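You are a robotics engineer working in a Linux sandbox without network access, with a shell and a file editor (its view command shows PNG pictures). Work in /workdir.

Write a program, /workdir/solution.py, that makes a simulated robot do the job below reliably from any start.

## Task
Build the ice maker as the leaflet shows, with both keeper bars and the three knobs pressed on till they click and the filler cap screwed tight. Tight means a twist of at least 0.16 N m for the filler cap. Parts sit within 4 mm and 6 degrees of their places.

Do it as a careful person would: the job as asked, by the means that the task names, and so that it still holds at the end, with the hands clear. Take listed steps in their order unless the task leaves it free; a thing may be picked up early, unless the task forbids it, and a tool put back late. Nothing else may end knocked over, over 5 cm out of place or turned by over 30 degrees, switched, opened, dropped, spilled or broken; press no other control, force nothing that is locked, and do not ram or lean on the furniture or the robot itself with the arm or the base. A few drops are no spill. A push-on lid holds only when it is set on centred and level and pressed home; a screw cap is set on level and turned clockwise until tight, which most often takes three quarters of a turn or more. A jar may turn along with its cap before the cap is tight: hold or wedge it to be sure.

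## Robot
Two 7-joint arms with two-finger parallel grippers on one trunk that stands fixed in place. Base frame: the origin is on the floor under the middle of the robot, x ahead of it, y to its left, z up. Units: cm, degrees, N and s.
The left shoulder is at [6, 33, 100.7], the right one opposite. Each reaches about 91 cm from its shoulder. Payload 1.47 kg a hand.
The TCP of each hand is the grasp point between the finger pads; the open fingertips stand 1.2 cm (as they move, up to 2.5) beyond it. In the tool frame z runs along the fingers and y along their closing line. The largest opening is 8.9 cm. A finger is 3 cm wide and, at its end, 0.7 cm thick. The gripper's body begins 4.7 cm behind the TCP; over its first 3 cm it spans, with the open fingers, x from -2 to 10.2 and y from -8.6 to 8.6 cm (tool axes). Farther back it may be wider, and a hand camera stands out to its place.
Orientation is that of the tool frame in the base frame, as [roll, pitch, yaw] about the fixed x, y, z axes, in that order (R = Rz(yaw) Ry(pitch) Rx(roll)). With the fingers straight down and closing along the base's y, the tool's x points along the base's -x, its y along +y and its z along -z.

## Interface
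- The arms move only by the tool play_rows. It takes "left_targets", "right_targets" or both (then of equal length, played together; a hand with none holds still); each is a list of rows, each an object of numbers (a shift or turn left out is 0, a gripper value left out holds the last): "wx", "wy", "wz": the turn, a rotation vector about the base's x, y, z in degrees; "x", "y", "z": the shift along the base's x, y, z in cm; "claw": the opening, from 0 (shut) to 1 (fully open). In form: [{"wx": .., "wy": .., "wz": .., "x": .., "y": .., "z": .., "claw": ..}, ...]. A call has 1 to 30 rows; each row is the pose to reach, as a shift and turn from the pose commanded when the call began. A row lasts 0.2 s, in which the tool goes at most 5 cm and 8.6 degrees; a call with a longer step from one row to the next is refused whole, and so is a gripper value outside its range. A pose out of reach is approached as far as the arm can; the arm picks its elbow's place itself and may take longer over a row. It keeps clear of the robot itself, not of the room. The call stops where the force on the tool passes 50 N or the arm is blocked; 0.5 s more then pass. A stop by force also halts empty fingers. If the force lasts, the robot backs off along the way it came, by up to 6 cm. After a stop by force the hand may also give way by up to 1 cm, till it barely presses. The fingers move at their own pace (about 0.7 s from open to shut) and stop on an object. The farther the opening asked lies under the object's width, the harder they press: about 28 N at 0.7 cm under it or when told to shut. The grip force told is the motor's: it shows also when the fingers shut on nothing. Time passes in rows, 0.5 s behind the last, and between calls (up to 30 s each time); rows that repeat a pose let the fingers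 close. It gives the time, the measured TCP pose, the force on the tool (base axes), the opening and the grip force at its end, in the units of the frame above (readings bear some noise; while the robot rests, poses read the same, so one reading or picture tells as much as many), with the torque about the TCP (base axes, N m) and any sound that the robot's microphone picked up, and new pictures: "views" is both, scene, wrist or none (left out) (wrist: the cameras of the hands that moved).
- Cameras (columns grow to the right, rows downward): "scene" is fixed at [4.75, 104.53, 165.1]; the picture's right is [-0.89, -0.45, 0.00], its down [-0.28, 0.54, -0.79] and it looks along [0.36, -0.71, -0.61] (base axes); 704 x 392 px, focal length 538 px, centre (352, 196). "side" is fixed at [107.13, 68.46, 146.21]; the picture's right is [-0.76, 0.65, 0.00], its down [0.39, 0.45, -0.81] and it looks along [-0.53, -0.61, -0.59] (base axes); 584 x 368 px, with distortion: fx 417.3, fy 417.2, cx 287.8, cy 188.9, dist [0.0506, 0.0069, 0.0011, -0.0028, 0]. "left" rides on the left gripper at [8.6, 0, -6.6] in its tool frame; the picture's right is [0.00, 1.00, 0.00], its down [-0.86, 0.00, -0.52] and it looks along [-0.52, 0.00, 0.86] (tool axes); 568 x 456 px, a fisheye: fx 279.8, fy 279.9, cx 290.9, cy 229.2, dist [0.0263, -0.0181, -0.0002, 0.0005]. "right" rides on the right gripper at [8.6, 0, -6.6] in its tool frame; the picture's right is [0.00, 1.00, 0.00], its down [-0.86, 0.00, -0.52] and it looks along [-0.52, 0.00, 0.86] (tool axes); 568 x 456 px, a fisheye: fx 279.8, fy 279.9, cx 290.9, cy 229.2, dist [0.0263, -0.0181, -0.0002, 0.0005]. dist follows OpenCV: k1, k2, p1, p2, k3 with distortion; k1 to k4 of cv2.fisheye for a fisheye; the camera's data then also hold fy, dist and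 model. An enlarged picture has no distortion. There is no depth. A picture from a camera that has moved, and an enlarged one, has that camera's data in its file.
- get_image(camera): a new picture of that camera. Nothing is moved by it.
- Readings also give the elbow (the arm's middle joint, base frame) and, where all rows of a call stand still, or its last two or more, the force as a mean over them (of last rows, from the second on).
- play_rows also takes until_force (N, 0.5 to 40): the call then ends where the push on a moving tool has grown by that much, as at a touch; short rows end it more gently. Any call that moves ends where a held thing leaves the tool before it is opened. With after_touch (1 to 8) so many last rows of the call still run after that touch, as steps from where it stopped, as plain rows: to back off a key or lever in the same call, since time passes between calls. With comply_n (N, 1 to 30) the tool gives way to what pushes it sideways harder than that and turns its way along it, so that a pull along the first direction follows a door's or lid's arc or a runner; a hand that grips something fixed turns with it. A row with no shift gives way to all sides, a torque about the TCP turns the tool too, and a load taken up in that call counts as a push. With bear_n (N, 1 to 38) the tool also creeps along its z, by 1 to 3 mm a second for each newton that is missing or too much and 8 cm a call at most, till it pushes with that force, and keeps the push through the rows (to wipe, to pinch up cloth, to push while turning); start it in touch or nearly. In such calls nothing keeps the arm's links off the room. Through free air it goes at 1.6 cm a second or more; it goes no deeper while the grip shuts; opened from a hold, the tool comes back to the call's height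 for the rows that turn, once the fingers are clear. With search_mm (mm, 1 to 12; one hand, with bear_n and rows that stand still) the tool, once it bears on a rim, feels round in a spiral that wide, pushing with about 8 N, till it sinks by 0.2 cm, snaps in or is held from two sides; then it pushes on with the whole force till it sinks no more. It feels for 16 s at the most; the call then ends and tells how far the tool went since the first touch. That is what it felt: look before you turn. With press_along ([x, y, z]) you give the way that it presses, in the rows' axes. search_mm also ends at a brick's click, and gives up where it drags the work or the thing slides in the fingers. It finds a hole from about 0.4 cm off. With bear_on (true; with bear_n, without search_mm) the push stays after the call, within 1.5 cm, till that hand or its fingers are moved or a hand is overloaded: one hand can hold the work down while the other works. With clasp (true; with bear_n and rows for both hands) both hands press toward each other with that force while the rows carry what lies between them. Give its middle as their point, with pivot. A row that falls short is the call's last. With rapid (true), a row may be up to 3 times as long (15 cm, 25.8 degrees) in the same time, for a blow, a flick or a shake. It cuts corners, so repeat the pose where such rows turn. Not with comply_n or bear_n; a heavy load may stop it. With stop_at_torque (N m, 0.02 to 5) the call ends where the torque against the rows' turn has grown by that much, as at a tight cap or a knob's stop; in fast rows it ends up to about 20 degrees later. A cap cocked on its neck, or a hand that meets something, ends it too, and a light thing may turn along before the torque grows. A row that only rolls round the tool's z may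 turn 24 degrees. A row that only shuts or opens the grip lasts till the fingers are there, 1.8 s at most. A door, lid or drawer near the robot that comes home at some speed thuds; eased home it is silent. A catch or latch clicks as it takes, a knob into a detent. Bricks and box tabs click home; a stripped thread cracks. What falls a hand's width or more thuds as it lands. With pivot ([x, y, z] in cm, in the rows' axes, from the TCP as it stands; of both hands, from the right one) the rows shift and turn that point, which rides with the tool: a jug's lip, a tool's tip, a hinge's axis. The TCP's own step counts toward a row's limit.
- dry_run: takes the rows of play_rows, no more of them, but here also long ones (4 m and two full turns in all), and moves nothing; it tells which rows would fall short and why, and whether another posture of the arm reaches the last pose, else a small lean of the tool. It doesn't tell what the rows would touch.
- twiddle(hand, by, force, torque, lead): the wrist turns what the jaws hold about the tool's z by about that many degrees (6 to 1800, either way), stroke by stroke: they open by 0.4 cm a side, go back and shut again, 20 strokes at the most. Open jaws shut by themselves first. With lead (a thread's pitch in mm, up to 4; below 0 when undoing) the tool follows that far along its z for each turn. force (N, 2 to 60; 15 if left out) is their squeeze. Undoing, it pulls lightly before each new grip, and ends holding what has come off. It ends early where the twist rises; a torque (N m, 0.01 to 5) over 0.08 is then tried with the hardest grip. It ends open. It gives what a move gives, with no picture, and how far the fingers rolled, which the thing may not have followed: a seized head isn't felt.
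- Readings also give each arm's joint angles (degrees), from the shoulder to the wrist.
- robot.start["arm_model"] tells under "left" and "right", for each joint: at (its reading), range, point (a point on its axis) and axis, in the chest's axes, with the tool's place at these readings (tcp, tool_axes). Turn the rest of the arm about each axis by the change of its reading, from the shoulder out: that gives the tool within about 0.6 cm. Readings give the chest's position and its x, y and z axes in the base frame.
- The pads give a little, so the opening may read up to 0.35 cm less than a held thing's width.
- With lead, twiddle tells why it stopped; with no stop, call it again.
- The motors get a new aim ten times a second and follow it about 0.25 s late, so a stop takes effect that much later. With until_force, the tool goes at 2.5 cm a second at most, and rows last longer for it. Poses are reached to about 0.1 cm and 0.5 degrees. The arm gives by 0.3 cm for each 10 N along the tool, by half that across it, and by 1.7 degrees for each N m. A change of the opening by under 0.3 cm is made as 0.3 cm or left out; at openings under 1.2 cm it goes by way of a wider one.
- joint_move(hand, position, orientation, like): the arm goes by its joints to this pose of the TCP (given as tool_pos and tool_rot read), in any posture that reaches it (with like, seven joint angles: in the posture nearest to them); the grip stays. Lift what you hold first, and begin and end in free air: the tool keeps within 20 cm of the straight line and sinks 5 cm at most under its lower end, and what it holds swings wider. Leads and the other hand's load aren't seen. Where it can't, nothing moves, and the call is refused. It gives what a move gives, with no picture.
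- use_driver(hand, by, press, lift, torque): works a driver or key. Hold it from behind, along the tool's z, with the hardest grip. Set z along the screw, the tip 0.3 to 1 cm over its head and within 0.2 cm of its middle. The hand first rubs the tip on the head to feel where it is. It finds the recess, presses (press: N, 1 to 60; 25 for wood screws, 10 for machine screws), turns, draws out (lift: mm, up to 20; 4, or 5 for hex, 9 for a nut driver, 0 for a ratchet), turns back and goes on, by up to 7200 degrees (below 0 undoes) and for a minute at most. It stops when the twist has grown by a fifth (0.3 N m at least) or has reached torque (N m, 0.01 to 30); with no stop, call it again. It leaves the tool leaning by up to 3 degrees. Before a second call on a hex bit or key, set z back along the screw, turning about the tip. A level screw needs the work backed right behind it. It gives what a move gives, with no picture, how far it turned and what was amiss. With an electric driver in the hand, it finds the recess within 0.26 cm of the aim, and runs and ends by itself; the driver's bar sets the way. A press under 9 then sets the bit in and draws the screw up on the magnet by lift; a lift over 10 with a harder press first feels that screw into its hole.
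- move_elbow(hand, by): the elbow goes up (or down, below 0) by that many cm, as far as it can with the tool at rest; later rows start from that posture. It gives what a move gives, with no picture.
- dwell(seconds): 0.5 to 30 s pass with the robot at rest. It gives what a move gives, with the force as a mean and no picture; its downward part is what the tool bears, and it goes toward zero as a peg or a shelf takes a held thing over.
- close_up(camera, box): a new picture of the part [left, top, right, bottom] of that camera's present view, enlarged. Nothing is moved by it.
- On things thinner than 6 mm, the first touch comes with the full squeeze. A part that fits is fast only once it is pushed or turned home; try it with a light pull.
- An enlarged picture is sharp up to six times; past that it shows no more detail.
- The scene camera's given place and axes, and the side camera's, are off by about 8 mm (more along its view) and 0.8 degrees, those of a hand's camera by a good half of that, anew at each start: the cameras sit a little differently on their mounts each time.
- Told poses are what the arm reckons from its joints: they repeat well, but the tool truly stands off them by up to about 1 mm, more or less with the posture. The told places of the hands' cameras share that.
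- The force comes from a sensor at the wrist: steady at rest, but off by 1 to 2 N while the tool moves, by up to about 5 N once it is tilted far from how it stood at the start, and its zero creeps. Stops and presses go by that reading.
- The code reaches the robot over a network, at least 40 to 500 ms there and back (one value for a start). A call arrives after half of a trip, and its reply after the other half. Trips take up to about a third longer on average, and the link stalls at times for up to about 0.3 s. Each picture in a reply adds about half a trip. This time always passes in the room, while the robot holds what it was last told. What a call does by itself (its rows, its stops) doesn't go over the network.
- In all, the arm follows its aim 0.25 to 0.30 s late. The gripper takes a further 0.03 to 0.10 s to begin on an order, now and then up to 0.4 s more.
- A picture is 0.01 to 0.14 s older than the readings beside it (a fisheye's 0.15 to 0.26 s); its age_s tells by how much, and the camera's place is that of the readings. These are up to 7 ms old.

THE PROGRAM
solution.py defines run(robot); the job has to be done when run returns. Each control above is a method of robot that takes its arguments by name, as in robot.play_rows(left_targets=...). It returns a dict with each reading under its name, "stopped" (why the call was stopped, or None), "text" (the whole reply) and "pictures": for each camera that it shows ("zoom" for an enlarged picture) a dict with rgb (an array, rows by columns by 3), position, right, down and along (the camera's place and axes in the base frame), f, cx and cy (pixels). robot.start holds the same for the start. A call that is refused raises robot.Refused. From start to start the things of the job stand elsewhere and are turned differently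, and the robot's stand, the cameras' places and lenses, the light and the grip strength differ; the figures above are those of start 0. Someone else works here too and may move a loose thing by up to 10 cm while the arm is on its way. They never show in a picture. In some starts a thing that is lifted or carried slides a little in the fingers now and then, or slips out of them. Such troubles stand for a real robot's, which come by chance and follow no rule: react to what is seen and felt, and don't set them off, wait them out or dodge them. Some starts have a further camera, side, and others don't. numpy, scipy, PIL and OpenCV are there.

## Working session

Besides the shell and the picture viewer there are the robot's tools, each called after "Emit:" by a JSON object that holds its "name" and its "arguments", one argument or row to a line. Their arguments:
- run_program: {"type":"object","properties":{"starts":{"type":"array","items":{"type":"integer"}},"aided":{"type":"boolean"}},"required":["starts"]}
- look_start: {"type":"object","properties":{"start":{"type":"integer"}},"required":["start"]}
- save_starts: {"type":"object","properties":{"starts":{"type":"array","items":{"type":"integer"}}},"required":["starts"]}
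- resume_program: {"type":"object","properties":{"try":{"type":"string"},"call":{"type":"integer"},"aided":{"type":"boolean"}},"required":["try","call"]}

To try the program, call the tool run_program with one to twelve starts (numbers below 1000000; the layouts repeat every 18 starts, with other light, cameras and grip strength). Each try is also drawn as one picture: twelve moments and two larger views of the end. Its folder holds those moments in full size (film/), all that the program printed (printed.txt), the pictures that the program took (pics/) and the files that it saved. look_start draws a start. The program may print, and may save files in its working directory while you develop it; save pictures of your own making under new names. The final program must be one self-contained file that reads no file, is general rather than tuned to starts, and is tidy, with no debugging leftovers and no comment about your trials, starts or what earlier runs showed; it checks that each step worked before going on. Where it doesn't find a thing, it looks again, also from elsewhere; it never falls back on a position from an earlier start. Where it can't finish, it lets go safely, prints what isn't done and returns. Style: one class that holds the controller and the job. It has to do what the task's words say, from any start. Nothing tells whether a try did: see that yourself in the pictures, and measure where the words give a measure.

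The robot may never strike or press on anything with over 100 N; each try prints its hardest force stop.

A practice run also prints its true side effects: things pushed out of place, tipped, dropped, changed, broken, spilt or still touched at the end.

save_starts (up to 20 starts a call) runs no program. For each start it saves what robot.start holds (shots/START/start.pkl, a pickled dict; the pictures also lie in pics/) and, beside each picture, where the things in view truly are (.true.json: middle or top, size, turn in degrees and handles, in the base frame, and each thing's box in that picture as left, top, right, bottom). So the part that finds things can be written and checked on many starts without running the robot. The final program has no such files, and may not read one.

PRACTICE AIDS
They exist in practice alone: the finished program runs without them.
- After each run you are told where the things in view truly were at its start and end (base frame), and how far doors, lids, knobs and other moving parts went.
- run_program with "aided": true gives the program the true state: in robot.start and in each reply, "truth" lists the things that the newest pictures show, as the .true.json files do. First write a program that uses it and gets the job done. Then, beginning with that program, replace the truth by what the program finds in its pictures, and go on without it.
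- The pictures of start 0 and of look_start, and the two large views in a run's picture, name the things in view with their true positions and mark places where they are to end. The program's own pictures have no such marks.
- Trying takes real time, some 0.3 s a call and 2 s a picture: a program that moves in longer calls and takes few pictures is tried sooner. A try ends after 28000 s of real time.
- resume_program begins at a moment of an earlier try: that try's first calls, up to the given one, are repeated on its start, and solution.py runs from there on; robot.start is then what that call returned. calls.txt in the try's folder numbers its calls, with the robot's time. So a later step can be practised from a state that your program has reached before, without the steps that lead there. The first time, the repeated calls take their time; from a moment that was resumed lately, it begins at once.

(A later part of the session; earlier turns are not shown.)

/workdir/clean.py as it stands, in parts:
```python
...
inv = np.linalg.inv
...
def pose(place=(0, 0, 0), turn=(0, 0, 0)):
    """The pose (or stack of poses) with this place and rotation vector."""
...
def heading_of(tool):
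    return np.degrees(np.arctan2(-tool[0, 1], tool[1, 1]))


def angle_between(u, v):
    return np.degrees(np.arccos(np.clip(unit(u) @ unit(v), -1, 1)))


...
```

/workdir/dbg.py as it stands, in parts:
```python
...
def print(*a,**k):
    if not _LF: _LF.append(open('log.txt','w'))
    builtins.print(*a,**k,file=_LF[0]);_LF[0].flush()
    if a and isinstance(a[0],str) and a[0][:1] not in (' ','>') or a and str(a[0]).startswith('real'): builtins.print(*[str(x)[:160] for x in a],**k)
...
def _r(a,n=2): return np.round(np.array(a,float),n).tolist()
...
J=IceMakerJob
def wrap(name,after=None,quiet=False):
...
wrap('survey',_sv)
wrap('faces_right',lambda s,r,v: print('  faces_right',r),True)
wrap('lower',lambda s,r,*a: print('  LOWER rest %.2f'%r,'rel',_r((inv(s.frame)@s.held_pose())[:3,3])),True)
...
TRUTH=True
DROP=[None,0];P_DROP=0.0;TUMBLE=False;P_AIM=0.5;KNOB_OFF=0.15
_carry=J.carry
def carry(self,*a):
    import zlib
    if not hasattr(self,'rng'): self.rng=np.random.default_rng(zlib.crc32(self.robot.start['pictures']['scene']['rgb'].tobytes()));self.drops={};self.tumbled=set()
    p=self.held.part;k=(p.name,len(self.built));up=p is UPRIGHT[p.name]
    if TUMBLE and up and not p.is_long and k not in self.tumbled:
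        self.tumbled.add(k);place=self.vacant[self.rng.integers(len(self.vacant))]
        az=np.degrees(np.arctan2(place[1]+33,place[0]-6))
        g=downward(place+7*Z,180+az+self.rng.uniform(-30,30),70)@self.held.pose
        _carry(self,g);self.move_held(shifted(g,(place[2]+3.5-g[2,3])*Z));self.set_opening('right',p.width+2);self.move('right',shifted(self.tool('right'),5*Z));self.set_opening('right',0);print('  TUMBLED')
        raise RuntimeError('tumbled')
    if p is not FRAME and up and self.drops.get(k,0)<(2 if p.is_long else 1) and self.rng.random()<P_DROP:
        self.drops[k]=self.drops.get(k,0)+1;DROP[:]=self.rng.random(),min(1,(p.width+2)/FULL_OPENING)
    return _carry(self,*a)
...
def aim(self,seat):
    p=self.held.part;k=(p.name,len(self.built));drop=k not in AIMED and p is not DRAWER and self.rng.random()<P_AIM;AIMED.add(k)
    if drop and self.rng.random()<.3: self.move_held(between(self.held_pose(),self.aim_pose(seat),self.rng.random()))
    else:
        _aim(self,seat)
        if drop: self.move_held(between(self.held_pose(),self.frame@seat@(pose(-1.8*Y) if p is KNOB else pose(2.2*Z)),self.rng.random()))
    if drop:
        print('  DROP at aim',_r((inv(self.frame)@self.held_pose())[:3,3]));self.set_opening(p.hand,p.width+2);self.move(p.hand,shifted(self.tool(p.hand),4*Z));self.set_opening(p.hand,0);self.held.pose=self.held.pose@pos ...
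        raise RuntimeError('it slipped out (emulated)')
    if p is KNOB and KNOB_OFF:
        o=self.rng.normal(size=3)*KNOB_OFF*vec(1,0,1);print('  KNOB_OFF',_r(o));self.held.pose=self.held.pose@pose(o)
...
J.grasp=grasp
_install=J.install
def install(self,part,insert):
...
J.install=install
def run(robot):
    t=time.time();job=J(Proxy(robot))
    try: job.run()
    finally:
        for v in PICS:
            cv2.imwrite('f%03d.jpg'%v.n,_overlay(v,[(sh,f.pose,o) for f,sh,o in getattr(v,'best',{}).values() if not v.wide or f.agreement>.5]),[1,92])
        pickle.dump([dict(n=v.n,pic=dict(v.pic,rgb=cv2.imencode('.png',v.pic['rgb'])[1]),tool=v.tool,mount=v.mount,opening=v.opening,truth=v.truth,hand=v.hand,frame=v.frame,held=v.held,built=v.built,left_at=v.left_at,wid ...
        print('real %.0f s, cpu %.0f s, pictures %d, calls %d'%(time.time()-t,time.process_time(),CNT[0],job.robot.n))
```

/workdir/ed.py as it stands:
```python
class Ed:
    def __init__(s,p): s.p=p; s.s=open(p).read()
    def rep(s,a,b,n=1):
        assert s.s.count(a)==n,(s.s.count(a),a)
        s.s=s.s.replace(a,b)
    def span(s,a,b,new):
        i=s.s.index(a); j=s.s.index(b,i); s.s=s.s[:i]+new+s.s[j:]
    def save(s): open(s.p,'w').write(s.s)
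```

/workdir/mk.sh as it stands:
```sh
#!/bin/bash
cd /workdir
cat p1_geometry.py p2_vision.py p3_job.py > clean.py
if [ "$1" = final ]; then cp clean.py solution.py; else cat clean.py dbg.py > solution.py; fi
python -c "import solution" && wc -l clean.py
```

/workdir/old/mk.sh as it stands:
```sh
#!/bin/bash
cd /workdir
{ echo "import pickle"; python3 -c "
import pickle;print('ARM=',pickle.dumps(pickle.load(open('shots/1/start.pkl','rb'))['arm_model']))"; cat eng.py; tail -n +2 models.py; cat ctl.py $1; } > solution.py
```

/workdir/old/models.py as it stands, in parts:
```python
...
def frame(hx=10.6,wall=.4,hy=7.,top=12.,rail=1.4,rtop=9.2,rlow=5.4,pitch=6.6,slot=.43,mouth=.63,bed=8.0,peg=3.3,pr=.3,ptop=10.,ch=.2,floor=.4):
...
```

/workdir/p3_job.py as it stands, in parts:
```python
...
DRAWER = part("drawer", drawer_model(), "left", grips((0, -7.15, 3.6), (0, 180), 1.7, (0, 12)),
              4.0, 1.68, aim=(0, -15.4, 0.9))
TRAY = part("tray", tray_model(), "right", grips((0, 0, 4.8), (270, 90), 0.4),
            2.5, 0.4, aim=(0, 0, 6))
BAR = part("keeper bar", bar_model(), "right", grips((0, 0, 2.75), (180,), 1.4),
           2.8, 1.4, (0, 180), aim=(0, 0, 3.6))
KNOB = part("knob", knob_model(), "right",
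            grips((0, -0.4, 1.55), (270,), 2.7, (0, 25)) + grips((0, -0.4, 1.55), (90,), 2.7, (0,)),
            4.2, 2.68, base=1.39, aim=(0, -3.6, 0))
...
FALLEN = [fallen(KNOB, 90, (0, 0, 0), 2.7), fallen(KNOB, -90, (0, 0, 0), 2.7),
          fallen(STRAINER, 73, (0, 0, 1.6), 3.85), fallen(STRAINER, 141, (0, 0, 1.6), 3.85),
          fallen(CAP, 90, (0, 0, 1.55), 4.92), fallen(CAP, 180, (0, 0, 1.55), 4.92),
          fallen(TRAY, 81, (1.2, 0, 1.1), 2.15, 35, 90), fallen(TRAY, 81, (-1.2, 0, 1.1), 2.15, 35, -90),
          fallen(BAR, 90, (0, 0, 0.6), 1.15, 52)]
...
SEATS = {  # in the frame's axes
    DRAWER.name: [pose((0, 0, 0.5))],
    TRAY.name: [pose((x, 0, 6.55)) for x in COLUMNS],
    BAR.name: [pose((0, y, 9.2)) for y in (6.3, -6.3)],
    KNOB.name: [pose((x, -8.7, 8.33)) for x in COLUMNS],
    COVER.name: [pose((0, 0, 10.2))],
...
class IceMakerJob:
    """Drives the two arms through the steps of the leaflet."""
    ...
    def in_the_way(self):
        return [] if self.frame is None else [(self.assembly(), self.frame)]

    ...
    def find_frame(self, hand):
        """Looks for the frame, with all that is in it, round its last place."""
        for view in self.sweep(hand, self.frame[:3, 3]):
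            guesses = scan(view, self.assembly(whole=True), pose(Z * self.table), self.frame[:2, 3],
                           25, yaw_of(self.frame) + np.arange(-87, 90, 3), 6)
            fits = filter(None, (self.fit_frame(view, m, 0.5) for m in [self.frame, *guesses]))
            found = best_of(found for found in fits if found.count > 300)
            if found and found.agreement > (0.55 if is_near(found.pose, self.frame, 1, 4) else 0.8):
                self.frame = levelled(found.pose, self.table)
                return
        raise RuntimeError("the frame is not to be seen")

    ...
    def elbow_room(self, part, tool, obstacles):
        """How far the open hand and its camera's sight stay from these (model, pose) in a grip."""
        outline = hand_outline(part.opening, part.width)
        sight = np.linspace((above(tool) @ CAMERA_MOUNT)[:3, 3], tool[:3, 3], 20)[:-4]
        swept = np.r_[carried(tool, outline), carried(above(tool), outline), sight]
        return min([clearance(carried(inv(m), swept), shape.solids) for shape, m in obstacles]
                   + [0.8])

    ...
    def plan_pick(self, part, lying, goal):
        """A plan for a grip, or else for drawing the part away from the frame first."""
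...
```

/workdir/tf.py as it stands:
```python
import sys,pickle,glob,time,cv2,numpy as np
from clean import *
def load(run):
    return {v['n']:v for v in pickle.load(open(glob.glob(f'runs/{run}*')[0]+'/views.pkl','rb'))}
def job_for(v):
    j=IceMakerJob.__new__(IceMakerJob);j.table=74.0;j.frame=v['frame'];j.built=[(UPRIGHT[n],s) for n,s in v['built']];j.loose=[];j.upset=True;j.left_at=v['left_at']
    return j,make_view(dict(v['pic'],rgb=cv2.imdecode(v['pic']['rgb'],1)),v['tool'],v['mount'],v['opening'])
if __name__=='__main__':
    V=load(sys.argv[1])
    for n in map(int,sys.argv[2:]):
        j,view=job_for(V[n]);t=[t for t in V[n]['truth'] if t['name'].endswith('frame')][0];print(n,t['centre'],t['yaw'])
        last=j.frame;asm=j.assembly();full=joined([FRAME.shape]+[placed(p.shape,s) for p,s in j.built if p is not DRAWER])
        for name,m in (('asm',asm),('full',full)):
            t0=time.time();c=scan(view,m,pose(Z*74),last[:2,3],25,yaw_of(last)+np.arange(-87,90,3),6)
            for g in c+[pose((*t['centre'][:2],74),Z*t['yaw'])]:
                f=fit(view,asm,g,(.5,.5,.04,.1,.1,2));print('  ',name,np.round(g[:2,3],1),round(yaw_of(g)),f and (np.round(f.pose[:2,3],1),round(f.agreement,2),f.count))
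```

```bash
cd /workdir && sed -i 's/if found.count > 300)/if found.count > 180)/' p3_job.py && cat > /tmp/e3.py <<'EOF'
from ed import Ed
e=Ed('dbg.py')
e.span('_install=J.install','def run(robot)','')
e.rep("DROP=[None,0];P_DROP=0.0;TUMBLE=False;P_AIM=0.5;KNOB_OFF=0.15","DROP=[None,0];TUMBLE=False;KNOB_OFF=0\nP_DROP={'strainer':.6,'filler cap':.6};P_AIM={'knob':.7};LATE=.55")
e.rep("self.rng.random()<P_DROP:","self.rng.random()<P_DROP.get(p.name,0):")
e.rep("DROP[:]=self.rng.random(),","DROP[:]=self.rng.uniform(LATE,1),")
e.rep("self.rng.random()<P_AIM;","self.rng.random()<P_AIM.get(p.name,0);")
e.rep("wrap('faces_right'","wrap('plan_pick',lambda s,r,p,*a: r and r[0] is not p and print('  HEMMED',p.name,_r((inv(s.frame)@r[1])[:3,3],1),'heading %.0f lean %.0f'%(heading_of(inv(s.frame)@r[1]@r[2]),angle_between(r[2][:3,2],-Z))),True)\nwrap('faces_right'")
e.save()
EOF
PYTHONPATH=/workdir python /tmp/e3.py && ./mk.sh && cat > th.py <<'EOF'
from tf import *
st=pickle.load(open('shots/12/start.pkl','rb'))
class R: start=st
j=IceMakerJob(R);j.upset=True
j.built=[(p,s) for p in (DRAWER,TRAY,BAR) for s in SEATS[p.name]]+[(KNOB,SEATS['knob'][0])]
rng=np.random.default_rng(0)
for fx,fy in ((45,-4),(58,-4),(53,13)):
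  j.frame=pose((fx,fy,74))
  for x,y in ((0,-10.5),(6.6,-8.4),(-6.6,-8.4),(-10,-8.5),(4.5,-9),(6,-11),(-6,-13),(12.5,-4),(-12.5,-4),(13,-9),(0,9)):
    out=[]
    for way in (KNOB,FALLEN[0],FALLEN[1]):
        m=j.frame@pose((x,y,way.base),Z*rng.uniform(0,360));t=time.time()
        p=j.plan_pick(way,m,j.frame@SEATS['knob'][1]@pose(KNOB.aim))
        out.append(p and '%s h%4.0f l%2.0f r%5.2f %.1fs'%('F' if p[0] is not way else '-',heading_of(p[1]@p[2]),angle_between(p[2][:3,2],-Z),j.elbow_room(p[0],p[1]@p[2],j.in_the_way()),time.time()-t))
    print(fx,fy,(x,y),*out,sep=' | ')
EOF
OMP_NUM_THREADS=1 python th.py
```

```text
1775 clean.py
45 | -4 | (0, -10.5) | F h -86 l35 r 0.80 0.2s | F h -83 l35 r 0.75 0.2s | F h -90 l35 r 0.80 0.2s
45 | -4 | (6.6, -8.4) | F h -69 l55 r 0.43 0.2s | F h -97 l55 r 0.45 0.3s | F h -76 l55 r 0.46 0.2s
45 | -4 | (-6.6, -8.4) | F h-112 l55 r 0.40 0.2s | F h -82 l55 r 0.45 0.2s | F h -89 l35 r 0.21 0.2s
45 | -4 | (-10, -8.5) | F h -98 l55 r 0.80 0.2s | F h-111 l55 r 0.80 0.2s | F h-104 l55 r 0.80 0.3s
45 | -4 | (4.5, -9) | F h -66 l55 r 0.35 0.2s | F h -78 l55 r 0.39 0.2s | F h -67 l55 r 0.37 0.2s
45 | -4 | (6, -11) | F h-117 l35 r 0.80 0.2s | F h-109 l35 r 0.80 0.2s | F h -90 l35 r 0.80 0.2s
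45 | -4 | (-6, -13) | F h  93 l25 r 0.80 0.2s | - h  92 l25 r 0.80 0.0s | - h 100 l25 r 0.80 0.0s
45 | -4 | (12.5, -4) | - h -45 l 0 r-0.65 0.3s | - h-149 l25 r-0.27 0.3s | - h-157 l25 r-0.26 0.3s
45 | -4 | (-12.5, -4) | - h -48 l 0 r-0.16 0.3s | - h -72 l25 r-0.26 0.3s | - h-121 l25 r-0.25 0.3s
45 | -4 | (13, -9) | F h -82 l55 r 0.80 0.2s | F h -83 l55 r 0.80 0.3s | F h -81 l55 r 0.80 0.2s
45 | -4 | (0, 9) | F h  98 l55 r 0.37 0.3s | F h  95 l35 r 0.26 0.2s | F h  94 l35 r 0.33 0.2s
58 | -4 | (0, -10.5) | F h -85 l35 r 0.80 0.2s | F h -96 l35 r 0.80 0.2s | F h -83 l35 r 0.77 0.2s
58 | -4 | (6.6, -8.4) | F h -95 l55 r 0.52 0.2s | F h -70 l55 r 0.45 0.2s | F h -99 l55 r 0.37 0.2s
58 | -4 | (-6.6, -8.4) | F h-111 l55 r 0.43 0.2s | F h-109 l55 r 0.43 0.2s | F h-109 l55 r 0.42 0.2s
58 | -4 | (-10, -8.5) | F h-116 l55 r 0.80 0.2s | F h-118 l55 r 0.80 0.3s | F h-114 l55 r 0.80 0.3s
58 | -4 | (4.5, -9) | F h -70 l55 r 0.36 0.2s | F h -68 l55 r 0.37 0.2s | F h -76 l55 r 0.50 0.2s
58 | -4 | (6, -11) | F h -90 l35 r 0.80 0.2s | F h -90 l35 r 0.80 0.2s | F h -92 l35 r 0.80 0.2s
58 | -4 | (-6, -13) | F h 101 l25 r 0.80 0.2s | - h 106 l25 r 0.80 0.0s | - h 111 l25 r 0.68 0.0s
58 | -4 | (12.5, -4) | - h-149 l 0 r-0.18 0.2s | - h -66 l25 r-0.26 0.5s | - h 102 l25 r-0.34 0.5s
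58 | -4 | (-12.5, -4) | F h-178 l55 r 0.61 0.2s | - h -67 l25 r-0.26 0.3s | - h -71 l25 r-0.25 0.2s
58 | -4 | (13, -9) | F h -79 l55 r 0.80 0.2s | F h -79 l55 r 0.80 0.5s | F h -87 l55 r 0.80 0.6s
58 | -4 | (0, 9) | - h 119 l 0 r-0.26 0.3s | - h -42 l25 r-0.47 0.5s | - h -88 l25 r-0.52 0.4s
53 | 13 | (0, -10.5) | F h -93 l35 r 0.80 0.2s | F h -96 l35 r 0.80 0.2s | F h -94 l35 r 0.80 0.2s
53 | 13 | (6.6, -8.4) | F h -97 l55 r 0.45 0.2s | F h -74 l55 r 0.41 0.2s | F h -71 l55 r 0.42 0.3s
53 | 13 | (-6.6, -8.4) | F h-111 l55 r 0.41 0.2s | F h -91 l35 r 0.26 0.2s | F h -90 l35 r 0.23 0.2s
53 | 13 | (-10, -8.5) | F h-117 l55 r 0.80 0.2s | F h-122 l55 r 0.80 0.2s | F h-122 l55 r 0.80 0.2s
53 | 13 | (4.5, -9) | F h -78 l55 r 0.36 0.2s | F h -74 l55 r 0.46 0.4s | F h -72 l55 r 0.34 0.2s
53 | 13 | (6, -11) | F h -91 l35 r 0.80 0.2s | F h-109 l35 r 0.80 0.3s | F h -92 l35 r 0.80 0.3s
53 | 13 | (-6, -13) | F h  89 l25 r 0.80 0.3s | - h  84 l25 r 0.80 0.0s | - h 106 l25 r 0.80 0.0s
53 | 13 | (12.5, -4) | - h-114 l25 r-0.53 0.4s | - h 101 l25 r-0.33 0.6s | - h  -8 l25 r-0.55 0.8s
53 | 13 | (-12.5, -4) | F h-176 l55 r 0.49 0.3s | F h-177 l55 r 0.52 0.3s | F h-175 l55 r 0.41 0.3s
53 | 13 | (13, -9) | F h -79 l55 r 0.80 0.2s | F h -82 l55 r 0.80 0.5s | F h -90 l55 r 0.79 0.4s
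53 | 13 | (0, 9) | None | - h  80 l25 r-0.62 0.9s | - h 110 l25 r-0.67 0.9s
```

Emit:
{"name": "run_program", "arguments": {
  "starts": [70,101,102,103],
  "aided": true
}}

```text
start 70: the program ran to its end; ended at 1228 s after 543 calls; force stops 0; side effects: none; picture: runs/024_start70/film.png
truly, at the start (base frame, cm): ice maker frame middle [54.2, 5.6, 80.0], turned -130.0 degrees; ice drawer middle [42.2, 33.0, 77.0], turned -89.0 degrees; ice tray middle [58.1, -14.2, 76.5], turned -90.0 degrees; ice tray middle [58.1, -23.0, 76.5], turned -90.0 degrees; ice tray middle [58.1, -31.8, 76.5], turned -90.0 degrees; ice maker cover middle [60.1, 33.3, 76.8], turned -89.0 degrees; water strainer middle [36.5, -28.0, 76.3], turned -90.0 degrees; keeper bar middle [46.6, -23.0, 75.4], turned -90.0 degrees; keeper bar middle [42.4, -23.0, 75.4], turned -90.0 degrees; twist knob middle [36.2, -11.2, 76.2], turned -90.0 degrees; twist knob middle [36.2, -16.8, 76.2], turned -90.0 degrees; twist knob middle [36.2, -22.4, 76.2], turned -90.0 degrees; filler cap middle [36.5, -34.4, 76.3], turned -90.0 degrees; ice maker parts board middle [50.0, -23.0, 74.5], turned -90.0 degrees
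truly, at the end (base frame, cm): ice maker frame middle [42.3, 4.3, 80.0], turned 0.0 degrees; ice drawer middle [42.3, 3.5, 76.7], turned 0.0 degrees; ice tray middle [48.8, 3.3, 82.3], turned 0.0 degrees; ice tray middle [42.2, 3.3, 82.3], turned 0.0 degrees; ice tray middle [35.7, 3.2, 82.3], turned 0.0 degrees; ice maker cover middle [42.4, 4.2, 86.2], turned -180.0 degrees; water strainer middle [42.4, 4.2, 88.2], turned 17.0 degrees; keeper bar middle [42.2, 10.6, 83.8], turned -180.0 degrees; keeper bar middle [42.3, -2.0, 83.8], turned -180.0 degrees; twist knob middle [48.9, -4.3, 82.4], turned 0.0 degrees; twist knob middle [42.3, -4.3, 82.4], turned 0.0 degrees; twist knob middle [35.7, -4.4, 82.4], turned 0.0 degrees; filler cap middle [42.4, 4.2, 88.8], turned -152.0 degrees; ice maker parts board middle [50.0, -23.0, 74.5], turned -90.0 degrees; ice maker top board middle [51.2, 33.2, 74.4], turned -89.0 degrees; pepper relish jar middle [44.7, 73.5, 76.1], turned -99.0 degrees
strainer: the held thing left the tool (emulated)
strainer: the fingers met something
filler cap: the held thing left the tool (emulated)
The ice maker is built.
real 2236 s, cpu 431 s, pictures 73, calls 541

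start 101: the program ran to its end; ended at 159 s after 65 calls; force stops 0; side effects: none; picture: runs/024_start101/film.png
truly, at the start (base frame, cm): ice maker frame middle [71.3, 6.6, 80.0], turned 96.0 degrees; ice drawer middle [53.2, 25.2, 77.0], turned -91.0 degrees; ice tray middle [71.3, -14.1, 76.5], turned -88.0 degrees; ice tray middle [71.6, -22.9, 76.5], turned -88.0 degrees; ice tray middle [71.9, -31.7, 76.5], turned -88.0 degrees; ice maker cover middle [73.9, 35.0, 76.8], turned -90.0 degrees; water strainer middle [50.1, -28.6, 76.3], turned -88.0 degrees; keeper bar middle [60.0, -23.3, 75.4], turned -88.0 degrees; keeper bar middle [55.9, -23.4, 75.4], turned -88.0 degrees; twist knob middle [49.3, -11.8, 76.2], turned -88.0 degrees; twist knob middle [49.5, -17.4, 76.2], turned -88.0 degrees; twist knob middle [49.6, -23.0, 76.2], turned -88.0 degrees; filler cap middle [50.3, -35.0, 76.3], turned -88.0 degrees; ice maker parts board middle [63.4, -23.2, 74.5], turned -88.0 degrees
truly, at the end (base frame, cm): ice maker frame middle [72.0, 6.6, 80.0], turned 96.0 degrees; ice drawer middle [53.2, 25.4, 77.0], turned -90.0 degrees; ice tray middle [71.3, -14.1, 76.5], turned -88.0 degrees; ice tray middle [71.6, -22.9, 76.5], turned -88.0 degrees; ice tray middle [71.9, -31.7, 76.5], turned -88.0 degrees; ice maker cover middle [73.9, 35.0, 76.8], turned -90.0 degrees; water strainer middle [50.1, -28.6, 76.3], turned -88.0 degrees; keeper bar middle [60.0, -23.3, 75.4], turned -88.0 degrees; keeper bar middle [55.9, -23.4, 75.4], turned -88.0 degrees; twist knob middle [49.3, -11.8, 76.2], turned -88.0 degrees; twist knob middle [49.5, -17.4, 76.2], turned -88.0 degrees; twist knob middle [49.6, -23.0, 76.2], turned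 -88.0 degrees; filler cap middle [50.3, -35.0, 76.3], turned -88.0 degrees; ice maker parts board middle [63.4, -23.2, 74.5], turned -88.0 degrees; ice maker top board middle [65.0, 35.0, 74.4], turned -90.0 degrees; lemon curd jar middle [51.5, 73.5, 76.1], turned -90.0 degrees
moving the frame: row 1 steps farther than a row can; nothing moved
moving the frame: the arm fell short
moving the frame: row 1 steps farther than a row can; nothing moved
moving the frame: the arm fell short
moving the frame: row 1 steps farther than a row can; nothing moved
moving the frame: the arm fell short
Stopped: moving the frame failed 6 times
Not done: drawer, tray, keeper bar, knob, cover, strainer, filler cap, screwing the cap tight
real 259 s, cpu 26 s, pictures 9, calls 65

start 102: the program ran to its end; ended at 936 s after 471 calls; force stops 0; side effects: none; picture: runs/024_start102/film.png
truly, at the start (base frame, cm): ice maker frame middle [49.9, 5.8, 80.0], turned 38.0 degrees; ice drawer middle [37.4, 35.2, 77.0], turned 96.0 degrees; ice tray middle [58.1, -19.2, 76.5], turned -90.0 degrees; ice tray middle [58.1, -28.0, 76.5], turned -90.0 degrees; ice tray middle [58.1, -36.8, 76.5], turned -90.0 degrees; ice maker cover middle [58.6, 29.7, 76.8], turned -5.0 degrees; water strainer middle [36.5, -33.0, 76.3], turned -90.0 degrees; keeper bar middle [46.6, -28.0, 75.4], turned -90.0 degrees; keeper bar middle [41.8, -17.8, 75.4], turned 95.0 degrees; twist knob middle [36.2, -16.2, 76.2], turned -90.0 degrees; twist knob middle [36.2, -21.8, 76.2], turned -90.0 degrees; twist knob middle [36.2, -27.4, 76.2], turned -90.0 degrees; filler cap middle [36.5, -39.4, 76.3], turned -90.0 degrees; ice maker parts board middle [50.0, -28.0, 74.5], turned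 -90.0 degrees; ice maker leaflet middle [82.7, -6.6, 87.3], turned -80.0 degrees; ice maker top board middle [49.1, 34.4, 74.4], turned -93.0 degrees
truly, at the end (base frame, cm): ice maker frame middle [42.9, 6.1, 80.0], turned 0.0 degrees; ice drawer middle [42.7, 5.2, 76.7], turned 0.0 degrees; ice tray middle [49.4, 5.0, 82.3], turned 0.0 degrees; ice tray middle [42.8, 5.0, 82.3], turned 0.0 degrees; ice tray middle [36.3, 5.0, 82.3], turned 0.0 degrees; ice maker cover middle [42.9, 6.0, 86.2], turned 180.0 degrees; water strainer middle [43.0, 5.9, 88.2], turned -61.0 degrees; keeper bar middle [42.8, -0.2, 83.8], turned 180.0 degrees; keeper bar middle [42.9, 12.4, 83.8], turned 0.0 degrees; twist knob middle [49.4, -2.6, 82.4], turned 0.0 degrees; twist knob middle [42.8, -2.6, 82.4], turned 0.0 degrees; twist knob middle [36.2, -2.6, 82.4], turned 0.0 degrees; filler cap middle [42.9, 6.0, 88.8], turned -84.0 degrees; ice maker parts board middle [50.0, -28.0, 74.5], turned -90.0 degrees; ice maker top board middle [49.1, 34.4, 74.4], turned -93.0 degrees; pepper relish jar middle [44.7, 68.5, 76.1], turned -99.0 degrees
knob: it slipped out (emulated)
filler cap: the held thing left the tool (emulated)
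The ice maker is built.
real 1666 s, cpu 178 s, pictures 60, calls 470

start 103: the program ran to its end; ended at 1265 s after 578 calls; force stops 0; side effects: none; picture: runs/024_start103/film.png
truly, at the start (base frame, cm): ice maker frame middle [47.2, 5.3, 80.0], turned -154.0 degrees; ice drawer middle [38.6, 40.3, 77.0], turned -109.0 degrees; ice tray middle [58.1, -14.2, 76.5], turned -90.0 degrees; ice tray middle [58.1, -23.0, 76.5], turned -90.0 degrees; ice tray middle [58.2, -31.8, 76.5], turned -90.0 degrees; ice maker cover middle [60.4, 31.8, 76.8], turned -93.0 degrees; water strainer middle [36.5, -28.0, 76.3], turned -90.0 degrees; keeper bar middle [46.6, -23.0, 75.4], turned -90.0 degrees; keeper bar middle [41.8, -29.8, 75.4], turned 86.0 degrees; twist knob middle [36.2, -11.2, 76.2], turned -90.0 degrees; twist knob middle [36.2, -16.8, 76.2], turned -90.0 degrees; twist knob middle [36.2, -22.4, 76.2], turned -90.0 degrees; filler cap middle [36.5, -34.4, 76.3], turned -90.0 degrees; ice maker parts board middle [50.0, -23.0, 74.5], turned -90.0 degrees; ice maker top board middle [51.5, 32.3, 74.4], turned -93.0 degrees; ice maker leaflet middle [84.3, 1.5, 87.3], turned -79.0 degrees
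truly, at the end (base frame, cm): ice maker frame middle [43.0, 6.3, 80.0], turned 2.0 degrees; ice drawer middle [42.9, 5.6, 76.7], turned 2.0 degrees; ice tray middle [49.6, 5.5, 82.3], turned 2.0 degrees; ice tray middle [43.0, 5.3, 82.3], turned 2.0 degrees; ice tray middle [36.5, 5.0, 82.3], turned 2.0 degrees; ice maker cover middle [60.4, 31.8, 76.8], turned -93.0 degrees; water strainer middle [36.5, -28.0, 76.3], turned -90.0 degrees; keeper bar middle [42.8, 12.6, 83.8], turned -178.0 degrees; keeper bar middle [43.2, 0.0, 83.8], turned 2.0 degrees; twist knob middle [49.8, -2.1, 82.4], turned 2.0 degrees; twist knob middle [43.2, -2.3, 82.4], turned 1.0 degrees; twist knob middle [58.7, -30.5, 76.2], turned 94.0 degrees; filler cap middle [36.5, -34.4, 76.3], turned -90.0 degrees; ice maker parts board middle [50.0, -23.0, 74.5], turned -90.0 degrees; ice maker top board middle [51.5, 32.3, 74.4], turned -93.0 degrees; pepper relish jar middle [44.7, 73.5, 76.1], turned -99.0 degrees
knob: the grip missed
knob: it slipped out (emulated)
knob: it slipped out (emulated)
knob: it slipped out (emulated)
knob: the frame is not where it was
knob: the frame is not where it was
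knob: the frame is not where it was
knob: the grip missed
knob: the frame is not where it was
Stopped: knob failed 6 times
Not done: knob, cover, strainer, filler cap, screwing the cap tight
real 2165 s, cpu 335 s, pictures 84, calls 578
```

```bash
cd /workdir && cut -c1-250 runs/024_start101/log.txt | head -60
```

```text
> survey
   c1 joint r [42.0, -29.98, 104.02] [180.0, 0.0, -0.1] F[0.2, -0.4, -0.3] T[0.06, 0.03, 0.01] w8.88 q[-72, -50, 53, 124, 37, 91, -31] e[-12, 121] t5  
   c2 play_ r [42.0, -29.97, 104.01] [180.0, 0.0, -0.1] F[0.2, -0.3, -0.2] T[0.05, 0.03, 0.01] w8.88 q[-72, -50, 53, 124, 37, 91, -31] e[-12, 121] t6  
   c3 joint l [46.16, 7.95, 108.85] [-179.9, -20.0, -0.2] F[0.0, 0.1, -0.1] T[-0.01, 0.0, 0.0] w8.88 q[76, -17, -33, 116, -25, 64, 50] e[38, 130] t11  
   c4 play_ l [46.21, 8.09, 108.85] [-179.9, -20.0, 0.3] F[0.1, 0.0, -0.1] T[0.0, 0.0, 0.01] w8.88 q[76, -17, -33, 116, -25, 64, 50] e[38, 130] t12  
    truth#1 []
  spot#1 [('frame', [54.0, 24.1, 74.2], 89, 0.86)]
   c6 joint l [56.2, 0.05, 108.9] [180.0, -19.9, 0.1] F[0.2, 0.2, -0.8] T[-0.02, -0.01, -0.02] w8.88 q[-3, 15, 47, 87, -26, 68, 49] e[29, 127] t16  
   c7 play_ l [56.23, -0.08, 108.78] [180.0, -19.9, 0.1] F[0.1, 0.2, 0.0] T[-0.02, 0.01, -0.01] w8.88 q[-2, 15, 47, 87, -27, 68, 49] e[29, 127] t17  
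    truth#2 []
  spot#2 [('frame', [71.4, 6.5, 74.1], 96, 1.23)]
   c9 play_ l [54.62, -7.53, 108.84] [180.0, -20.3, 0.0] F[0.1, 0.3, 0.0] T[-0.03, 0.01, -0.02] w8.88 q[11, 25, 45, 75, -35, 74, 58] e[26, 125] t21  
    truth#3 []
   c11 joint l [60.64, 34.02, 108.77] [-179.8, -20.0, -0.1] F[0.1, 0.1, 0.0] T[0.0, 0.01, -0.01] w8.88 q[77, -10, -73, 106, -12, 56, 7] e[37, 129] t25  
   c12 play_ l [60.67, 34.0, 108.92] [179.8, -20.2, 0.1] F[0.3, 0.1, -0.1] T[-0.01, 0.03, -0.01] w8.88 q[77, -10, -73, 106, -12, 56, 7] e[37, 129] t26  
    truth#4 []
  faces_right True
  spot#1 [('drawer', [54.1, 25.2, 74.8], -91, 1.3)]
  spot#2 [('drawer', [54.4, 24.9, 75.4], -91, 1.24)]
  spot#3 [('drawer', [70.3, -15.5, 74.0], 2, 0.99)]
  spot#4 [('drawer', [53.9, 25.1, 75.0], -91, 1.32)]
  spot#4 [('cover', [74.0, 34.9, 74.8], 90, 1.35)]
  edge 44.5 wood -0.15556778 frame [71.4, 6.47, 74.0] 95.51412423162657
> lift_frame_to [62.5, 2.0, 74.0, -90]
> examine frame [71.4, 6.5, 74.0, 96] [62.5, 2.0, 74.0, -90]
   c14 joint l [64.84, 8.89, 97.95] [179.9, -0.1, -84.5] F[-0.2, 0.1, 0.1] T[-0.03, -0.04, -0.01] w8.88 q[7, 36, 23, 66, -13, 79, -55] e[28, 121] t46  
   c15 play_ l [64.83, 8.84, 89.76] [-180.0, 0.2, -84.5] F[0.2, 0.1, -0.4] T[-0.01, 0.03, 0.0] w4.51 q[6, 38, 22, 77, -15, 67, -53] e[28, 120] t47  
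    truth#5 [('frame', [71.3, 6.6, 80.0], 96.0, 0)]
    fit#5 frame at [71.38, 6.28, 74.07] [0.2, 0.3, 95.6] moved [-0.02, -0.19, 0.07] [-0.1, 0.3, 0.0] a0.90 n607 t1.00 kNone s1.17
   c17 play_ l [65.17, 5.61, 87.75] [179.7, 0.0, -84.4] F[0.0, 0.4, 0.1] T[-0.07, -0.01, -0.02] w4.51 q[10, 43, 22, 72, -15, 67, -51] e[26, 118] t49  
   c18 play_ l [65.16, 5.74, 82.83] [179.7, 0.0, -84.3] F[0.3, 0.1, 0.0] T[-0.03, 0.04, 0.0] w4.51 q[10, 46, 21, 75, -17, 61, -50] e[26, 117] t52 {'until_force': 5} 
   c19 play_ l [65.15, 5.72, 82.86] [179.7, 0.0, -84.3] F[-0.1, -0.5, 0.3] T[0.26, 0.11, -0.01] w1.40 q[10, 46, 21, 75, -17, 61, -50] e[26, 117] t54  
   c20 play_ l [68.14, -2.08, 88.69] [179.9, -0.3, 21.3] F[-0.1, 0.1, -2.9] T[-0.19, -0.09, -0.01] w1.40 q[28, 68, 3, 23, -3, 88, 51] e[18, 106] t59  ['left hand out of reach, approached as far as the arm can: row 21 (row 21: the arm is stretched; sh
  REFUSED play_rows row 1 steps farther than a row can; nothing moved
moving the frame: row 1 steps farther than a row can; nothing moved
> recover 
   c22 play_ l [68.23, -1.87, 88.69] [179.8, -0.2, 27.6] F[0.0, 0.3, -3.0] T[-0.21, -0.09, -0.01] w1.40 q[28, 68, 2, 23, -2, 88, 57] e[18, 106] t61  ['left hand out of reach, approached as far as the arm can: row 3 (row 3: the arm is stretched; short
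moving the frame: the arm fell short
> recover 
> put_back
   c23 play_ l [65.09, 5.78, 88.74] [179.6, 0.1, -84.3] F[0.1, 0.3, -3.0] T[-0.09, 0.19, 0.0] w1.40 q[13, 41, 16, 72, -11, 68, -53] e[26, 119] t66  
   c24 play_ l [65.18, 5.73, 83.44] [-179.9, 0.0, -84.3] F[0.3, 0.4, -2.5] T[-0.17, 0.04, 0.01] w1.40 q[13, 44, 15, 76, -12, 61, -52] e[25, 118] t69 {'until_force': 4} ["stopped in row 13 (left hand): the force on the tool changed by as much as was a
   c25 play_ l [65.17, 5.71, 83.45] [-179.9, 0.0, -84.3] F[0.0, 0.2, -0.3] T[-0.03, -0.01, -0.01] w4.49 q[13, 44, 15, 76, -12, 61, -52] e[25, 118] t71  
   c26 play_ l [65.09, 5.74, 88.41] [-179.9, 0.0, -84.3] F[0.0, 0.1, 0.0] T[-0.03, -0.01, -0.01] w4.49 q[13, 41, 16, 73, -11, 67, -53] e[26, 119] t72  
> find_frame 
   c27 play_ l [65.19, 5.78, 97.94] [-179.9, 0.0, -84.3] F[0.2, 0.4, -0.1] T[-0.07, 0.03, 0.0] w4.49 q[15, 39, 16, 59, -10, 81, -54] e[25, 120] t75  
   c28 joint l [65.6, 6.26, 98.03] [180.0, -20.0, -0.1] F[-0.1, 0.0, -0.2] T[0.01, -0.01, 0.01] w4.49 q[0, 26, 33, 90, -29, 52, 43] e[30, 125] t78  
   c29 play_ l [65.45, 6.31, 96.86] [-180.0, -20.1, -0.1] F[0.2, 0.3, 0.0] T[-0.03, 0.03, -0.03] w8.88 q[0, 26, 32, 92, -30, 50, 43] e[30, 125] t80  
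    truth#6 [('frame', [71.5, 6.6, 80.0], 96.0, 0)]
> examine frame [71.6, 6.6, 74.0, 96] [62.5, 2.0, 74.0, -90]
   c31 play_ l [65.47, 6.23, 97.96] [-180.0, -20.1, -0.1] F[0.2, 0.0, 0.0] T[0.0, 0.02, 0.0] w8.88 q[0, 25, 32, 90, -29, 52, 43] e[30, 125] t83  
   c32 joint l [65.03, 8.96, 98.0] [-179.9, 0.2, -84.3] F[-0.1, 0.2, 0.0] T[-0.03, -0.01, -0.01] w8.88 q[7, 36, 24, 66, -14, 80, -54] e[28, 121] t86  
   c33 play_ l [64.93, 9.06, 89.58] [179.8, 0.0, -84.2] F[0.0, 0.2, -0.2] T[-0.03, -0.01, 0.0] w4.49 q[5, 38, 23, 77, -15, 67, -53] e[28, 120] t87  
    truth#7 [('frame', [71.5, 6.6, 80.0], 96.0, 0)]
    fit#7 frame at [71.63, 6.31, 74.05] [0.1, 0.2, 95.8] moved [0.05, -0.33, 0.05] [-0.1, 0.2, 0.1] a0.90 n602 t1.00 kNone s1.18
   c35 play_ l [65.51, 5.69, 87.83] [179.9, -0.1, -84.7] F[0.3, 0.5, -0.1] T[-0.09, 0.03, -0.01] w4.49 q[9, 43, 23, 71, -16, 67, -51] e[27, 118] t89  
   c36 play_ l [65.36, 5.72, 82.84] [180.0, -0.2, -84.1] F[-0.1, 0.2, -0.1] T[-0.03, -0.02, 0.01] w4.49 q[9, 46, 22, 75, -17, 61, -50] e[26, 117] t92 {'until_force': 5} 
   c37 play_ l [65.34, 5.73, 82.81] [179.6, -0.2, -84.2] F[-0.8, 0.0, 0.3] T[-0.02, -0.11, -0.02] w1.40 q[9, 46, 22, 75, -17, 61, -50] e[26, 117] t94  
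   c38 play_ l [68.12, -2.25, 88.67] [179.7, -0.3, 18.4] F[-0.2, -0.1, -3.5] T[-0.16, -0.11, -0.01] w1.40 q[28, 69, 4, 22, -4, 88, 48] e[18, 106] t99  ['left hand out of reach, approached as far as the arm can: row 20 (row 20: the arm is stretched; s
  REFUSED play_rows row 1 steps farther than a row can; nothing moved
```

```bash
cd /workdir && grep -n "^knob\|HEMMED\|DROP\|^> \|PRESS" runs/024_start103/log.txt | sed -n '/bring knob/,$p' | cut -c1-160
```

```text
418:> bring knob [6.6, -8.7, 8.3, 0]
419:> examine knob [36.0, -22.9, 75.4, 0] [49.2, -6.2, 82.3, 0]
428:knob: the grip missed
429:> recover 
432:> find_frame 
437:> bring knob [6.6, -8.7, 8.3, 0]
443:> examine knob [36.3, -11.2, 76.2, -91] [49.4, -6.2, 82.3, 0]
453:> aim [6.6, -8.7, 8.3, 0]
462:  DROP at aim [6.58, -11.22, 8.4]
466:knob: it slipped out (emulated)
467:> recover 
470:> find_frame 
475:> bring knob [6.6, -8.7, 8.3, 0]
481:> examine knob [49.4, -5.4, 75.4, -1] [49.3, -6.2, 82.3, 0]
491:  HEMMED knob [6.6, -11.1, 1.5] heading -106 lean 35
495:> tip_over
507:> examine knob [46.9, -22.8, 76.8, 21] [49.3, -6.2, 82.3, 0]
540:> aim [6.6, -8.7, 8.3, 0]
564:  PRESS True
571:> bring knob [0.0, -8.7, 8.3, 0]
572:> examine knob [43.8, -1.3, 78.9, -180] [43.0, -6.0, 82.3, 1]
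588:> examine knob [36.1, -16.9, 75.9, -90] [43.0, -6.0, 82.3, 1]
603:  DROP at aim [0.04, -12.29, 10.49]
607:knob: it slipped out (emulated)
608:> recover 
610:> find_frame 
615:> bring knob [0.0, -8.7, 8.3, 0]
621:> examine knob [43.2, -5.0, 75.9, 0] [43.1, -6.1, 82.3, 1]
622:  HEMMED knob [0.1, -11.2, 1.9] heading -106 lean 35
632:  HEMMED knob [0.1, -11.2, 1.1] heading -106 lean 35
636:> tip_over
648:> examine knob [46.7, -23.0, 75.9, 0] [43.1, -6.1, 82.3, 1]
661:> tip_over
673:> examine knob [59.2, -31.7, 76.2, -90] [43.1, -6.1, 82.3, 1]
687:> aim [0.0, -8.7, 8.3, 0]
711:  PRESS True
718:> bring knob [-6.6, -8.7, 8.3, 0]
719:> examine knob [36.0, -22.4, 75.4, -93] [36.7, -6.1, 82.3, 2]
733:> aim [-6.6, -8.7, 8.3, 0]
742:  DROP at aim [-6.56, -10.88, 8.37]
746:knob: it slipped out (emulated)
747:> recover 
750:> find_frame 
758:> bring knob [-6.6, -8.7, 8.3, 0]
764:> examine knob [36.8, -7.3, 75.9, 0] [36.8, -6.2, 82.3, 2]
779:> tip_over
792:> examine knob [59.1, -31.5, 76.2, 91] [36.8, -6.2, 82.3, 2]
806:> aim [-6.6, -8.7, 8.3, 0]
814:knob: the frame is not where it was
815:> recover 
817:> put_back
822:> find_frame 
827:> bring knob [-6.6, -8.7, 8.3, 0]
828:> examine knob [59.1, -31.7, 76.2, 91] [36.8, -6.2, 82.3, 2]
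842:> aim [-6.6, -8.7, 8.3, 0]
850:knob: the frame is not where it was
851:> recover 
853:> bring knob [-6.6, -8.7, 8.3, 0]
854:> aim [-6.6, -8.7, 8.3, 0]
862:knob: the frame is not where it was
863:> recover 
865:> put_back
870:> find_frame 
875:> bring knob [-6.6, -8.7, 8.3, 0]
876:> examine knob [59.1, -31.6, 76.2, 91] [36.8, -6.2, 82.3, 2]
909:knob: the grip missed
910:> recover 
913:> find_frame 
918:> bring knob [-6.6, -8.7, 8.3, 0]
924:> examine knob [58.9, -31.9, 76.2, 94] [36.8, -6.2, 82.3, 2]
938:> aim [-6.6, -8.7, 8.3, 0]
946:knob: the frame is not where it was
947:> recover 
949:> put_back
```

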